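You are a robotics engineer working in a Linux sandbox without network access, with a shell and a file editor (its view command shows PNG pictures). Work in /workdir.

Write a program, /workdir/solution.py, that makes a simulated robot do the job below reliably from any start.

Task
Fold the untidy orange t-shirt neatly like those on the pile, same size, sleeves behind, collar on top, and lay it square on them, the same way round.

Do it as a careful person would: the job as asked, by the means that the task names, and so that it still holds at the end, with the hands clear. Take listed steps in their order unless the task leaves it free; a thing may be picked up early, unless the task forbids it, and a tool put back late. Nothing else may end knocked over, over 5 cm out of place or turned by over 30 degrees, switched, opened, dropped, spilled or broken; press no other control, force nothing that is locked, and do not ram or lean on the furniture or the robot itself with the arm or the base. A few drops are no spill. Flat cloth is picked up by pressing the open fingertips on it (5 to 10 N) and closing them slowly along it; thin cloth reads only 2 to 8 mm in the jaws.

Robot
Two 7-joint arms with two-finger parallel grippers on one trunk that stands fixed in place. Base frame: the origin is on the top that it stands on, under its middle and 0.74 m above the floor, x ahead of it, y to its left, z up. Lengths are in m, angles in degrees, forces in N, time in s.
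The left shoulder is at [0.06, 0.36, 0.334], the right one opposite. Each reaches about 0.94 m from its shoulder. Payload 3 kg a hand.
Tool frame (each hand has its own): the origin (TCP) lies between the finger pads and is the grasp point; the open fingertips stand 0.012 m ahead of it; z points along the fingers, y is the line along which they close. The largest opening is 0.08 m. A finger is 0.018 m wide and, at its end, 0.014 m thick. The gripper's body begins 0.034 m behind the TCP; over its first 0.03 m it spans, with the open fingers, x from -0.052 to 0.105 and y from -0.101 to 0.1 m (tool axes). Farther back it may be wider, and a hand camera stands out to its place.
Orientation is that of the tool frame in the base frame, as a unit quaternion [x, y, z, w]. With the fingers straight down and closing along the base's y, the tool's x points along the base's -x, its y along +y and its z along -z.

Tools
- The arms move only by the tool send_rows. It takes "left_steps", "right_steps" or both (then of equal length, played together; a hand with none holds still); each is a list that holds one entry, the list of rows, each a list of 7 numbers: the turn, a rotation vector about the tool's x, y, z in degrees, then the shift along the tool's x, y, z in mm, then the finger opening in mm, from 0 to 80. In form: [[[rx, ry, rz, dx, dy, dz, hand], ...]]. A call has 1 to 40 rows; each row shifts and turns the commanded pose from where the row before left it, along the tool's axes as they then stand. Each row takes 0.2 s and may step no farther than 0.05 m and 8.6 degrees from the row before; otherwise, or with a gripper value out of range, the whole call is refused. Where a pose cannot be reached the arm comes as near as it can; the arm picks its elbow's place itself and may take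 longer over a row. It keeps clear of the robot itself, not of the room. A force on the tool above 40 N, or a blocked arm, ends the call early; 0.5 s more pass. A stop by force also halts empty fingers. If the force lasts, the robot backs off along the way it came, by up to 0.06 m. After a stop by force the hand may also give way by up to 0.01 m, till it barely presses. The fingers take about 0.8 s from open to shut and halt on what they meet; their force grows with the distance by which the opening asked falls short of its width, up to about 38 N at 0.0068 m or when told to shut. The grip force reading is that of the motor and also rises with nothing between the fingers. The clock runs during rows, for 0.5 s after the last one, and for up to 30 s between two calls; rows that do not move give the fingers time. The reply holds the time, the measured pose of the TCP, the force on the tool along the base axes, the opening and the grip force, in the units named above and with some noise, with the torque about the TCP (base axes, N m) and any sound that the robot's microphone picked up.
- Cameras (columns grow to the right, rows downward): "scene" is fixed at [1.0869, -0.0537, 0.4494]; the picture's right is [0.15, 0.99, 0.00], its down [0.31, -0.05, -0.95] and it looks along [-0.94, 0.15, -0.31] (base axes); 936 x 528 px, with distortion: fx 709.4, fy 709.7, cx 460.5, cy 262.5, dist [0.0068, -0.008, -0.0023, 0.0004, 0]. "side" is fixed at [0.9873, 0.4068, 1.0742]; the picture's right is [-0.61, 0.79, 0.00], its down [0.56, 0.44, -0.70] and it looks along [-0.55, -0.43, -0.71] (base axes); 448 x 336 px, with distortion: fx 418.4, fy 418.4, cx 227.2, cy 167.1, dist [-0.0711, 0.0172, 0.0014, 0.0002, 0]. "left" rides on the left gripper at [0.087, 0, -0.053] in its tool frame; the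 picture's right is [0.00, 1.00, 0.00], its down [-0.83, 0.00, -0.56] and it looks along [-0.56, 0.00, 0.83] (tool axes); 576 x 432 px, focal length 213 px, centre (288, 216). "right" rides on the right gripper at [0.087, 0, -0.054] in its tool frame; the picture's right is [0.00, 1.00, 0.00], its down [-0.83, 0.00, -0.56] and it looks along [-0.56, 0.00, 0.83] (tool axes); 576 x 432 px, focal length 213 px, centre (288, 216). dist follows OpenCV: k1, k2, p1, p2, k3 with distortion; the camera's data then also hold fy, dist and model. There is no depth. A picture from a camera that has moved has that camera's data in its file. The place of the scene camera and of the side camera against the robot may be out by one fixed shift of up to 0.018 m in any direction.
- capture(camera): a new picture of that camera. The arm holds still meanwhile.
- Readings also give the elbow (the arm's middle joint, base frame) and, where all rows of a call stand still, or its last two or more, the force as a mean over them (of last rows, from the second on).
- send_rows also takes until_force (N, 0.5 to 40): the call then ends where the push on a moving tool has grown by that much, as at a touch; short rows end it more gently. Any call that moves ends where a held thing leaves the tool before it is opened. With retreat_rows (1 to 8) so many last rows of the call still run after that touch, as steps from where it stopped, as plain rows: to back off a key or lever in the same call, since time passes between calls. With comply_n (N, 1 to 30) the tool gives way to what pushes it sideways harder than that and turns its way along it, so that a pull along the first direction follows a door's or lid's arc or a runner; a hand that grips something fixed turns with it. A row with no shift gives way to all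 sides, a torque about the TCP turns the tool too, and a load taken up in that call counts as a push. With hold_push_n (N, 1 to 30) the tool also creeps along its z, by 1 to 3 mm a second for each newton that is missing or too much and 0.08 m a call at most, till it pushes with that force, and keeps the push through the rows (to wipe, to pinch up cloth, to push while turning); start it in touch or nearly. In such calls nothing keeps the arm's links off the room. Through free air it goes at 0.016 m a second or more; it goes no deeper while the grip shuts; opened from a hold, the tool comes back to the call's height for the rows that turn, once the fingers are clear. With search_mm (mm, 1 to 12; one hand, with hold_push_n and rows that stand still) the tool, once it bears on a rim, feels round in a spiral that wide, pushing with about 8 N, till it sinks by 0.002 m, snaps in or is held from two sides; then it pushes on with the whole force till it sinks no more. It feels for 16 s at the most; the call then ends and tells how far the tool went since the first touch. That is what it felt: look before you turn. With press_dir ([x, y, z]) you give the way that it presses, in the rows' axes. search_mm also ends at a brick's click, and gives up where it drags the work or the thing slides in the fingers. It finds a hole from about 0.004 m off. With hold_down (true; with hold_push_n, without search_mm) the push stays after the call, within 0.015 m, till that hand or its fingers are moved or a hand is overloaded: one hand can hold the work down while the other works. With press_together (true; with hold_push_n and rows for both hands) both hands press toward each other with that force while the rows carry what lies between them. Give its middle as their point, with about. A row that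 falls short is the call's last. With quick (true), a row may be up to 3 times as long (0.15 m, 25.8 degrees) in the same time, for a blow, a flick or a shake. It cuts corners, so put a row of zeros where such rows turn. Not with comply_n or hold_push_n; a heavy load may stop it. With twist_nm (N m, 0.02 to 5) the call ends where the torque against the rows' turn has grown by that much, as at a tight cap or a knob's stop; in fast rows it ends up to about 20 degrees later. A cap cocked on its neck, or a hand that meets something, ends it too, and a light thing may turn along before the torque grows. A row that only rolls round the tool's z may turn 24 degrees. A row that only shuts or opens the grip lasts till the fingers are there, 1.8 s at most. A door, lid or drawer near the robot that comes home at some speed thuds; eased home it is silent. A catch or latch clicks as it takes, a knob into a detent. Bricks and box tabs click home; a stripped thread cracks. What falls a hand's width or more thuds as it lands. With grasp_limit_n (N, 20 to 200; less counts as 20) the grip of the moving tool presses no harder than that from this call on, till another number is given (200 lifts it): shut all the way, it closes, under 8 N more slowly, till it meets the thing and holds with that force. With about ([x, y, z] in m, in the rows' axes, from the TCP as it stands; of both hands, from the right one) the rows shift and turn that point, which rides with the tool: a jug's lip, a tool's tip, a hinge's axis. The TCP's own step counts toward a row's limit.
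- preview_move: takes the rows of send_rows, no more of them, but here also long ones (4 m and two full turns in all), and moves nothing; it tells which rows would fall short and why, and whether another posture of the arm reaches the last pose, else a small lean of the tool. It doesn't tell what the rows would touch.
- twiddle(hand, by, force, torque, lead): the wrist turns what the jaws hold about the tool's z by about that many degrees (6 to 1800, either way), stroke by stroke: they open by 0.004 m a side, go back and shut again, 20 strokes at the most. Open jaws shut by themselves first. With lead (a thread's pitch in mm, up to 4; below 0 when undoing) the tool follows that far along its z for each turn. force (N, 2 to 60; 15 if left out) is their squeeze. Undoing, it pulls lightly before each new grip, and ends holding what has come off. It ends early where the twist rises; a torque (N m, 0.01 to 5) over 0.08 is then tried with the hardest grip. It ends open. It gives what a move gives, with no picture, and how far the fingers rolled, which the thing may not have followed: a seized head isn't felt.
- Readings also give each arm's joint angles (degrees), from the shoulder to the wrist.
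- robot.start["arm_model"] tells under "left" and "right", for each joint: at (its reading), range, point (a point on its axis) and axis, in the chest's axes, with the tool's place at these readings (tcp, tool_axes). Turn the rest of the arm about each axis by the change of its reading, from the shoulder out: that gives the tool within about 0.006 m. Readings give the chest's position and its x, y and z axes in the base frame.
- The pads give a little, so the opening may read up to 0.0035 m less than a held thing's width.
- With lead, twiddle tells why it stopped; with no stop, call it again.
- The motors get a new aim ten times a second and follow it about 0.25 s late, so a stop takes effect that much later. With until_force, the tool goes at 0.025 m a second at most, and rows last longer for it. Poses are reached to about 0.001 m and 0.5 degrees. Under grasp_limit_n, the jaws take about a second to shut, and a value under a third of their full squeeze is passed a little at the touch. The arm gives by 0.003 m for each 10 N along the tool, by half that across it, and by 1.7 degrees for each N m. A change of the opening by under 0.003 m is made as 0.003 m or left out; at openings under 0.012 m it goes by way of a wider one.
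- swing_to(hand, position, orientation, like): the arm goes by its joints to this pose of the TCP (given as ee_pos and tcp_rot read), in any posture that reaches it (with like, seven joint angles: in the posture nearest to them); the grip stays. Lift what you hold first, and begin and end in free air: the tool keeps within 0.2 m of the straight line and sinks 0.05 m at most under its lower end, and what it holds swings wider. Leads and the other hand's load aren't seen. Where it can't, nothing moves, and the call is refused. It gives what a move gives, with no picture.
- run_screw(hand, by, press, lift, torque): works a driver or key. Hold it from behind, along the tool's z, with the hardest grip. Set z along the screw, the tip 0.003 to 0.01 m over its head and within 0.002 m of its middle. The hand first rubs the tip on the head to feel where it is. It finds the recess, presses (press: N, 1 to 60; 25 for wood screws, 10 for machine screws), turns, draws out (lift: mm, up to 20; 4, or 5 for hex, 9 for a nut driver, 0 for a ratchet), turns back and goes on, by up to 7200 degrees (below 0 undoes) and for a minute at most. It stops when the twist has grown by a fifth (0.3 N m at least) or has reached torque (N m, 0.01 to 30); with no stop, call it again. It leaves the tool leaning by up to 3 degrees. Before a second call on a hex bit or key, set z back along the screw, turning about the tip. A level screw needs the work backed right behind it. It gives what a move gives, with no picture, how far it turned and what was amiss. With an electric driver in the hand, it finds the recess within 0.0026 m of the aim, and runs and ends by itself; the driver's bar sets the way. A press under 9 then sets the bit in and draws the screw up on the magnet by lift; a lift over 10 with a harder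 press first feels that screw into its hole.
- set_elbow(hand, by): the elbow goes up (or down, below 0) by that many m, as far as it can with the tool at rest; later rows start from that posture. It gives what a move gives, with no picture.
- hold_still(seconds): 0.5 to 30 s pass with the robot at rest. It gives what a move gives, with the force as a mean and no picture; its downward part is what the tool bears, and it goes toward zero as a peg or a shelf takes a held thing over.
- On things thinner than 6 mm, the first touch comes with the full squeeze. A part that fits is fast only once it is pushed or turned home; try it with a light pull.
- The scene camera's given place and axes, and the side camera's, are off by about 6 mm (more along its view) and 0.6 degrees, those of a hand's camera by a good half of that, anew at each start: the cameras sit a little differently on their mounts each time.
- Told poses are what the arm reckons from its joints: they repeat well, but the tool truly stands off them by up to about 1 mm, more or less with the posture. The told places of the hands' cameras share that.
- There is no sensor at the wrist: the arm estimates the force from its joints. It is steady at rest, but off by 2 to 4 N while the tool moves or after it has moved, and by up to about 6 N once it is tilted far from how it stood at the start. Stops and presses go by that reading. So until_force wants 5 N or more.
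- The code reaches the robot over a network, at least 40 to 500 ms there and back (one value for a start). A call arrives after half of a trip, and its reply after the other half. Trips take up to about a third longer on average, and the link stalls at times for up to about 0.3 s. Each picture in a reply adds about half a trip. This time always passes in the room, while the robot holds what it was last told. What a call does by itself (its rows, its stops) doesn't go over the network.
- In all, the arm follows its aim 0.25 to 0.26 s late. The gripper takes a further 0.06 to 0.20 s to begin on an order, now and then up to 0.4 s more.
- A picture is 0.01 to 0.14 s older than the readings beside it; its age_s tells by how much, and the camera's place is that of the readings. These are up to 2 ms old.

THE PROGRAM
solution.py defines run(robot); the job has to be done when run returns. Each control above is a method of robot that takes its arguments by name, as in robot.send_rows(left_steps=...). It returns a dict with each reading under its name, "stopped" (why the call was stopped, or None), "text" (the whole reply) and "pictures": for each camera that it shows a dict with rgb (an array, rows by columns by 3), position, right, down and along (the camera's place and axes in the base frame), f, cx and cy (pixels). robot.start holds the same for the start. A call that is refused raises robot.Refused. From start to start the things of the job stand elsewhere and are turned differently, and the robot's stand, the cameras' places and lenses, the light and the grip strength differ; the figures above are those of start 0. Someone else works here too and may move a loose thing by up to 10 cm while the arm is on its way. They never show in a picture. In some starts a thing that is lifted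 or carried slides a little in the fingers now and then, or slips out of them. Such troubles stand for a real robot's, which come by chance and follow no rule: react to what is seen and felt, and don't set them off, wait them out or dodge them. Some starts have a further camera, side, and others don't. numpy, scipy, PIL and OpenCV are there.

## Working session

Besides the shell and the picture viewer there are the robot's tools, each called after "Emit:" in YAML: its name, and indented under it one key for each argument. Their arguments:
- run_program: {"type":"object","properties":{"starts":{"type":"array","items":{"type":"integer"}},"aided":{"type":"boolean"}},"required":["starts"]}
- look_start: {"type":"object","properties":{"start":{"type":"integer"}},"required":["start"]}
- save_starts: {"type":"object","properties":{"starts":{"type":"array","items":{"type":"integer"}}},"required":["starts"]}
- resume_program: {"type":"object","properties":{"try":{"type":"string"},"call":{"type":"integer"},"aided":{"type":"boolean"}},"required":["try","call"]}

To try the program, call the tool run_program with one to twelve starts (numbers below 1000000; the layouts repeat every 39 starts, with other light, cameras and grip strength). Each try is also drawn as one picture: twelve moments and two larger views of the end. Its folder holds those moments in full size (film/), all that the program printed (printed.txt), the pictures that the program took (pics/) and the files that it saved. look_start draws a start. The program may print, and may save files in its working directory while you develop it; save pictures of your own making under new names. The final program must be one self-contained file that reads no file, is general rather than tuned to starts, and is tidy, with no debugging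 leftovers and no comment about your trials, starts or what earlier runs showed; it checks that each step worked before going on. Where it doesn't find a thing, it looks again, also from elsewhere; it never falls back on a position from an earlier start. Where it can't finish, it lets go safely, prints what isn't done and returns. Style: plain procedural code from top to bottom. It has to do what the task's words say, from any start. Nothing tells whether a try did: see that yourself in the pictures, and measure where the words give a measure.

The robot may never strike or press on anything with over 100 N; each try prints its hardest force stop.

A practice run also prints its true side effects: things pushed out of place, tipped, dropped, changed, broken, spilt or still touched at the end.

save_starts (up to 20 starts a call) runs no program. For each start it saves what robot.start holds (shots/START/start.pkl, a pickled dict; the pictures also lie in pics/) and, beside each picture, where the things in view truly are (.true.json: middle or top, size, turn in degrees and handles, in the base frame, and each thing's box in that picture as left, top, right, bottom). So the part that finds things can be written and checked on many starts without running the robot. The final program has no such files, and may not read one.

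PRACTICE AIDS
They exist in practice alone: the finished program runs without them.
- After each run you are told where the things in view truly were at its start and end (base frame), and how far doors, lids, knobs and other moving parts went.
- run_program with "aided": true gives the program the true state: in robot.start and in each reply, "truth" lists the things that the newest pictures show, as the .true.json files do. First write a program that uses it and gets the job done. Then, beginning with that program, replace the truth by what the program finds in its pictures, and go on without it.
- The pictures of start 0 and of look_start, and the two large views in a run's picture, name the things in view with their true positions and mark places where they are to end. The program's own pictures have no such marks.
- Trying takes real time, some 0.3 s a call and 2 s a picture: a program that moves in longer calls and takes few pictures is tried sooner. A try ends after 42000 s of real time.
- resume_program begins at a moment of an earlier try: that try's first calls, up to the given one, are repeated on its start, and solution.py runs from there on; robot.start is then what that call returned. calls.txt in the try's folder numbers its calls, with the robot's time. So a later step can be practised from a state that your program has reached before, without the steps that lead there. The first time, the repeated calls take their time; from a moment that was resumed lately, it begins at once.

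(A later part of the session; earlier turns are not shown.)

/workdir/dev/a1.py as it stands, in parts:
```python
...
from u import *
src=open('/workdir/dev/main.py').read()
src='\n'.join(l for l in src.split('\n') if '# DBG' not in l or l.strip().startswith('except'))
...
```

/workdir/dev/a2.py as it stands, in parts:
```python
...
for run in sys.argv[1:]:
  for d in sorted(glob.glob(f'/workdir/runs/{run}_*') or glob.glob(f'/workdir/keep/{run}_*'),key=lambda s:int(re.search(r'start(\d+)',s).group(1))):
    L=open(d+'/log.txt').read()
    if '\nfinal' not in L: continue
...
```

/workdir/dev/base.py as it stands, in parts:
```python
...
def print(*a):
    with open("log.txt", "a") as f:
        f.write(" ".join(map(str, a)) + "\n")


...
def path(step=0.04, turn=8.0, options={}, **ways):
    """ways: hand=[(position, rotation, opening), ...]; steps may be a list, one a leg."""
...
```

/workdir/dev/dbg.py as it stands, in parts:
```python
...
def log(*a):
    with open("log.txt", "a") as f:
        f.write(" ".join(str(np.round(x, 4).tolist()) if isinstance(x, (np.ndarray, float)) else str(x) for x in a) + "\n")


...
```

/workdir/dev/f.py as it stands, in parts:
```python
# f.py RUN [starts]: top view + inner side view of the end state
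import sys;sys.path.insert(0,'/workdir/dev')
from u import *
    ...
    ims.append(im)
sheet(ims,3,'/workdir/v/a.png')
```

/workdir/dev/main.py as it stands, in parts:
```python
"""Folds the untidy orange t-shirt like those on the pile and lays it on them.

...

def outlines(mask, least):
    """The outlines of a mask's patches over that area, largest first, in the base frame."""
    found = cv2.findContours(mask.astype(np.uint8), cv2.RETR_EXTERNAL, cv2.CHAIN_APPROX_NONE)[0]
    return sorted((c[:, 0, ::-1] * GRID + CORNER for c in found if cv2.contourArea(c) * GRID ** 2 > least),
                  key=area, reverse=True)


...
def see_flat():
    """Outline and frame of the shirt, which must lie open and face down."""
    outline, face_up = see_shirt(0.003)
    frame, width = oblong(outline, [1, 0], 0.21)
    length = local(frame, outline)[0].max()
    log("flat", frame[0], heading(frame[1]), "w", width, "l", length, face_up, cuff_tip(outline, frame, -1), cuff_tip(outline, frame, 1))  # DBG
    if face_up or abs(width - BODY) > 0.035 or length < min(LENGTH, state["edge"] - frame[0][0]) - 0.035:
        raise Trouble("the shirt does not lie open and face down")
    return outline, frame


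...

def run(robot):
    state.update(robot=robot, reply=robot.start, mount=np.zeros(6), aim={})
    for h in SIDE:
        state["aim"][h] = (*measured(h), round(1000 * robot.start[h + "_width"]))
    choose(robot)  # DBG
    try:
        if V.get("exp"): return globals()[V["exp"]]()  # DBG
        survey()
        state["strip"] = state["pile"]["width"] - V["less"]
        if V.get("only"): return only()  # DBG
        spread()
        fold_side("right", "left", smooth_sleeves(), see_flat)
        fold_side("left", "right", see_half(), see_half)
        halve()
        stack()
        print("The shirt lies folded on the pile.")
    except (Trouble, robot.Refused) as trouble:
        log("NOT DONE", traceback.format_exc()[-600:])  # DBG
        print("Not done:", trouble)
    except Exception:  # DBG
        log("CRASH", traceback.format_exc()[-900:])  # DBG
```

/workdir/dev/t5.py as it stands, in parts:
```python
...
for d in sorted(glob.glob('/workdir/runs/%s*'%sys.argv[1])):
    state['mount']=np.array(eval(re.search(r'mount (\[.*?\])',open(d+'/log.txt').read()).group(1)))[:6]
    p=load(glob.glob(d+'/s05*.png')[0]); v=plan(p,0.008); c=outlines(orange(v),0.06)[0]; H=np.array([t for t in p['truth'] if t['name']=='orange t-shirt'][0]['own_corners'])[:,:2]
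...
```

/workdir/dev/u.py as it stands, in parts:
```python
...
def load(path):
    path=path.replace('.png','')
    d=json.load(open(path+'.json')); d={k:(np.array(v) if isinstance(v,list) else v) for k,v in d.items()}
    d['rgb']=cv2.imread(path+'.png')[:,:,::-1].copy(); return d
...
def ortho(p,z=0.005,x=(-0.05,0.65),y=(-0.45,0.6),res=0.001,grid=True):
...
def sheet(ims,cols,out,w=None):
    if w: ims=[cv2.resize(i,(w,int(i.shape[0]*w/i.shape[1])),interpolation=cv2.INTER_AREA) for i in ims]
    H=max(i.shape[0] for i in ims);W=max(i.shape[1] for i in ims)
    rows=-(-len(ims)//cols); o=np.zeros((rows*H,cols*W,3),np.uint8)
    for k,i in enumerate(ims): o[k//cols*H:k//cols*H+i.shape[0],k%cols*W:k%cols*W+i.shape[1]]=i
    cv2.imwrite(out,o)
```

```bash
cd /workdir; cat > dev/a3.py <<'EOF'
# axis estimates on the flat shirt
import sys,re,glob,json
sys.path.insert(0,'/workdir/dev')
from u import *
src=open('/workdir/dev/main.py').read()
src='\n'.join(l for l in src.split('\n') if '# DBG' not in l or l.strip().startswith('except'))
M={}; exec(src[:src.index('def run(robot)')],M)
def tr(p): return max((t for t in p['truth'] if t['name']=='orange t-shirt'),key=lambda t:t['centre'][2])
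rows=[];ims=[]
for run in sys.argv[1:]:
  for d in sorted(glob.glob(f'/workdir/runs/{run}_*'),key=lambda s:int(re.search(r'start(\d+)',s).group(1))):
    L=open(d+'/log.txt').read()
    if '\nstrip' not in L: continue
    M['state']['mount']=np.array(json.loads(re.findall(r'mount (\[.*?\])',L)[-1]))[:6]
    p=load(sorted(glob.glob(d+'/s*_flat_left.png'))[-1]); v=M['plan'](p,0.003)
    c=min(M['outlines'](M['orange'](v),0.025),key=lambda c:np.linalg.norm(M['centre'](c)-[0.3,0]))
    fr,w=M['oblong'](c,[1,0],0.21); s,t=M['local'](fr,c)
    cr,cl=M['cuff_tip'](c,fr,-1),M['cuff_tip'](c,fr,1)
    if cr[1]<0.23: continue
    mid=lambda x:(t[np.abs(s-x)<0.006].min()+t[np.abs(s-x)<0.006].max())/2 if (np.abs(s-x)<0.006).any() else np.nan
    neck=M['local'](fr,np.array(tr(p)['neck'][:2]))[1]
    q=load(sorted(glob.glob(d+'/s*_foldedleft_left.png'))[0])
    x,y,a=[float(x) for x in re.findall(r'^strip \[(.*?), (.*?)\] (\S+)',L,re.M)[0]]
    off=M['local']((np.array([x,y]),M['way_at'](a)),np.array(tr(q)['neck'][:2]))[1]
    r=[neck,off,mid(0.03),mid(0.12),mid(0.225),(cl[1]-cr[1])/2,cl[0]-cr[0],cr[1],cl[1],mid(0.36),mid(0.385),mid(0.41)]
    rows.append(r); print(d[-11:].rjust(12),np.round(1000*np.array(r)).tolist())
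    ims.append(ortho(p,0.003,(0.07,0.58),(-0.3,0.3),0.002))
R=np.array(rows); ok=~np.isnan(R).any(1)
print(np.round(np.corrcoef(R[ok].T)[:2],2))
sheet(ims,6,'/workdir/v/a.png')
EOF
python3 dev/a3.py 028 030
```

```text
 /028_start3 [-4.0, -6.0, 1.0, -0.0, -1.0, -5.0, 12.0, 261.0, 250.0, 2.0, 3.0, 2.0]
 /028_start9 [-4.0, -3.0, 3.0, -0.0, -0.0, -4.0, 9.0, 259.0, 252.0, 4.0, 3.0, 3.0]
 028_start16 [6.0, -3.0, 2.0, 0.0, 1.0, 0.0, -5.0, 252.0, 253.0, -3.0, 39.0, 65.0]
 028_start18 [-2.0, 2.0, 2.0, -0.0, -0.0, 3.0, -9.0, 245.0, 252.0, -4.0, 8.0, 4.0]
 028_start21 [-5.0, -10.0, 1.0, -0.0, -0.0, -3.0, 12.0, 255.0, 250.0, 14.0, 17.0, 60.0]
 028_start22 [-4.0, -5.0, 2.0, -0.0, -1.0, -4.0, 7.0, 259.0, 252.0, 1.0, 0.0, 2.0]
 028_start23 [2.0, 1.0, 2.0, 0.0, 0.0, 1.0, -4.0, 253.0, 254.0, 3.0, 11.0, 12.0]
 028_start28 [-2.0, -14.0, 2.0, -0.0, -1.0, -4.0, 2.0, 258.0, 251.0, -1.0, -2.0, -0.0]
 028_start30 [-6.0, -7.0, 2.0, -0.0, -0.0, -2.0, 9.0, 256.0, 251.0, 9.0, 13.0, 12.0]
 /030_start0 [-3.0, 3.0, 0.0, 0.0, 1.0, 1.0, 0.0, 251.0, 253.0, 4.0, 8.0, 9.0]
 /030_start1 [-4.0, -11.0, -2.0, 0.0, 0.0, -1.0, 3.0, 256.0, 253.0, 2.0, 3.0, 8.0]
 /030_start2 [5.0, 9.0, -1.0, 0.0, 1.0, 2.0, -7.0, 254.0, 257.0, 2.0, 7.0, 9.0]
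 /030_start4 [-2.0, 1.0, -2.0, 0.0, 0.0, -1.0, 2.0, 255.0, 253.0, 3.0, 5.0, 7.0]
 /030_start5 [-7.0, -9.0, 2.0, -0.0, -2.0, -6.0, 10.0, 260.0, 248.0, 2.0, 0.0, 2.0]
 /030_start6 [3.0, 14.0, -1.0, 0.0, 0.0, 1.0, -9.0, 254.0, 256.0, 2.0, 7.0, 9.0]
 /030_start7 [-7.0, 1.0, 3.0, 0.0, -2.0, -6.0, 15.0, 261.0, 249.0, 5.0, 4.0, 5.0]
 /030_start8 [-2.0, -2.0, -1.0, 1.0, 1.0, -2.0, 3.0, 256.0, 253.0, 3.0, 8.0, 9.0]
 030_start11 [-3.0, -12.0, 2.0, 0.0, -1.0, -3.0, 6.0, 257.0, 250.0, 1.0, 1.0, 4.0]
 030_start12 [-0.0, -1.0, 1.0, -0.0, -1.0, -3.0, 4.0, 259.0, 252.0, -0.0, 2.0, 5.0]
 030_start13 [-3.0, -11.0, 2.0, 0.0, -1.0, -3.0, 6.0, 257.0, 251.0, -1.0, -2.0, -2.0]
 030_start16 [5.0, 9.0, 3.0, 0.0, 1.0, -1.0, -2.0, 253.0, 252.0, -1.0, 37.0, nan]
[[ 1.    0.58 -0.27  0.49  0.68  0.69 -0.84 -0.49  0.83 -0.41  0.49  0.31]
 [ 0.58  1.   -0.38  0.44  0.43  0.61 -0.62 -0.44  0.7  -0.04  0.19 -0.03]]
```

View /workdir/v/a.png

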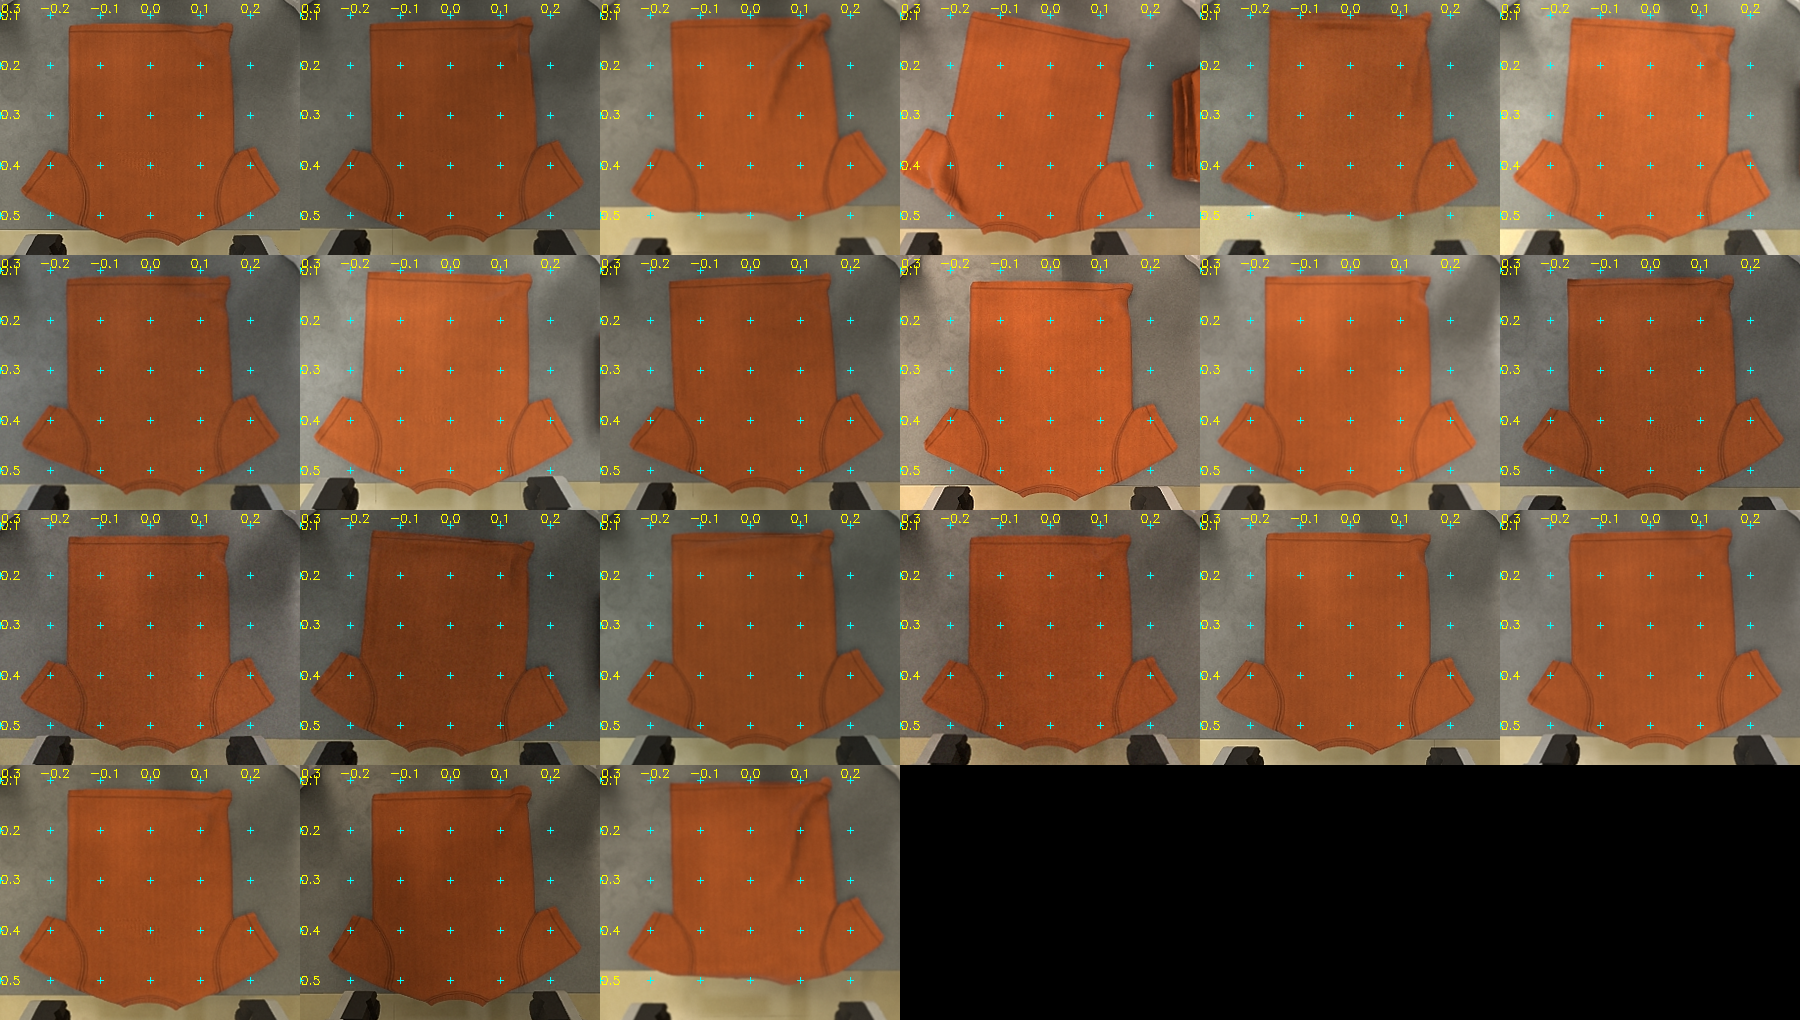

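```bash
cd /workdir; python3 dev/s.py 030 0,5,16 'above_left|above_right|last_left' 3 500
```

```text
9
```

View /workdir/v/a.png

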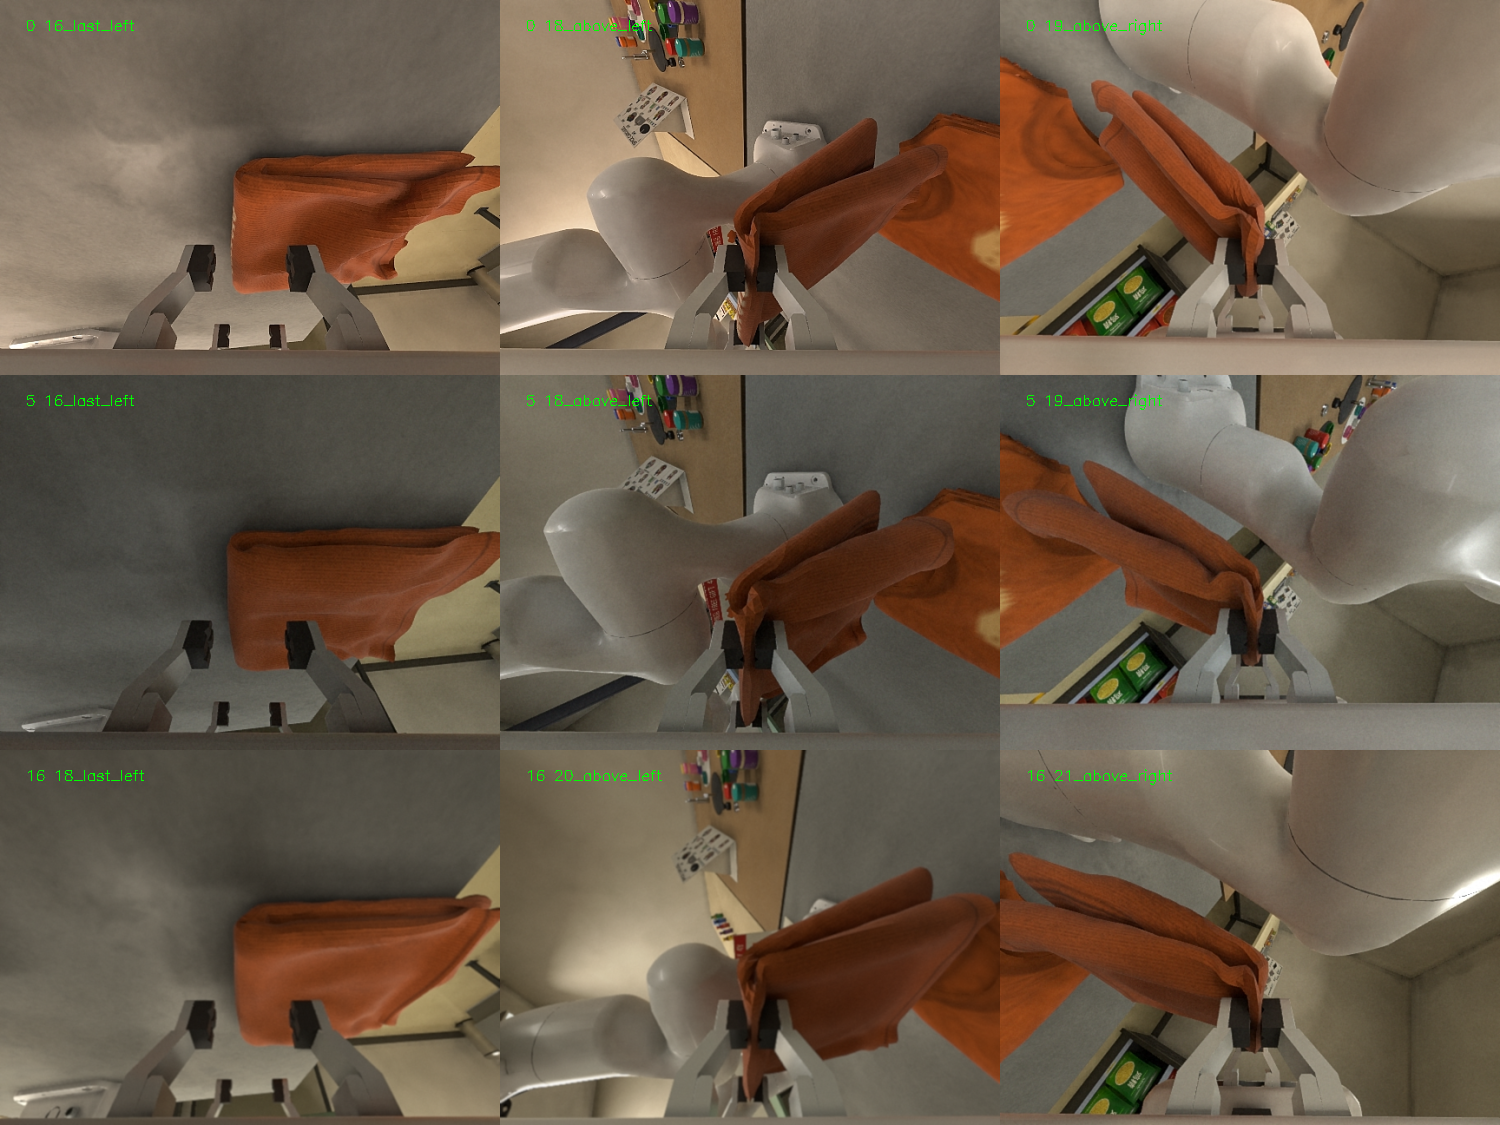

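```bash
cd /workdir; cat > dev/w.py <<'EOF'
# widths and forces at each pinch
import sys,re,glob
for run in sys.argv[1:]:
  for d in sorted(glob.glob(f'/workdir/runs/{run}_*'),key=lambda s:int(re.search(r'start(\d+)',s).group(1))):
    L=open(d+'/log.txt').read()
    out=[]
    for tag,body in re.findall(r'^# (down|shut|over|pat) .*\n((?:    [lr] .*\n)+)',L,re.M):
        v={h:(float(f),float(w)) for h,f,w in re.findall(r'    ([lr]) .*F \[.*?, .*?, (.*?)\] w (\S+)',body)}
        if tag=='down': out.append('| F%2.0f,%2.0f'%(v['l'][0],v['r'][0]))
        elif tag=='pat': out.append('p%.0f'%v['l'][0])
        else: out.append('%.1f,%.1f'%(1000*v['l'][1],1000*v['r'][1]))
    print(d.split('start')[-1].rjust(5),' '.join(out))
EOF
python3 dev/w.py 030
```

```text
    0 | F 2, 2 2.6,2.3 | F 2, 3 2.6,2.6 2.6,2.6 | F 6, 4 2.9,2.6 2.9,2.3 | F 6, 8 3.5,3.5 3.2,3.5 | F 3, 4 6.7,6.4 p-1
    1 | F-2, 2 2.6,2.0 | F 3, 7 2.2,2.2 2.2,2.2 | F 2, 4 2.6,2.6 2.6,2.6 | F 2, 5 3.1,6.4 3.1,3.3 | F 3, 3 7.3,7.3
    2 | F-1, 2 3.0,2.0 | F 4, 4 2.5,2.5 2.5,2.5 | F 5, 4 3.0,2.5 3.0,2.5 | F 4, 6 3.2,8.0 3.0,8.0 | F 3, 4 8.3,7.5
    4 | F-0, 4 3.5,2.0 | F 1, 6 2.3,2.3 2.3,2.3 | F 4, 6 3.1,3.5 3.1,3.5 | F 4,10 7.0,3.1 3.1,3.1 | F 1, 6 7.8,7.0 p-1
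    5 | F-0, 2 3.0,2.2 | F 4, 2 3.5,2.2 3.2,2.2 | F 6, 2 2.7,2.4 2.7,2.4 | F 6, 7 3.2,3.0 3.2,3.0 | F 5, 5 6.5,6.2
    6 | F 3, 2 3.0,2.8 | F 1, 3 2.3,1.8 2.3,1.8 | F 2, 3 2.3,2.3 2.1,2.3 | F 5, 7 4.4,3.0 3.0,3.0 | F 3, 4 6.0,6.9
    7 | F 0, 2 2.9,2.3 | F 3, 4 2.5,2.2 2.5,2.2 | F 4, 2 2.9,4.1 2.9,4.1 | F 7, 8 3.8,3.6 3.8,3.4 | F 6, 4 7.6,7.4 p1
    8 | F-0, 1 3.2,2.4 | F 4, 4 2.4,2.4 2.4,2.4 | F 4, 3 2.9,2.7 2.7,2.7 | F 8, 7 3.1,7.8 3.1,3.1 | F 4, 5 7.7,6.5
   11 | F 1, 4 2.9,2.7 | F 2, 2 2.3,2.3 2.3,2.3 | F 8, 6 2.7,2.4 2.7,2.3 | F 3, 7 5.8,4.5 5.3,2.9 | F 2, 6 7.3,6.4
   12 | F 2, 2 3.1,2.4 | F 6, 4 2.4,2.0 2.4,2.0 | F 2, 7 2.7,3.1 2.4,3.1 | F 4, 8 6.1,3.1 1.7,3.1 | F 4, 6 7.8,6.5 p-2
   13 | F 1, 3 3.0,2.3 | F 3, 1 2.3,2.3 2.3,2.3 | F 3, 4 2.6,2.6 2.6,2.3 | F 5, 5 3.3,5.9 3.0,3.0 | F 5, 4 6.3,3.6 | F 5, 3 7.3,7.9
   16 | F 2, 0 2.9,2.4 | F 6, 1 2.3,2.1 2.3,2.1 | F 5, 3 2.7,3.4 2.6,3.4 | F 4, 4 3.4,2.4 2.5,2.1 | F 6, 4 6.3,6.0
```

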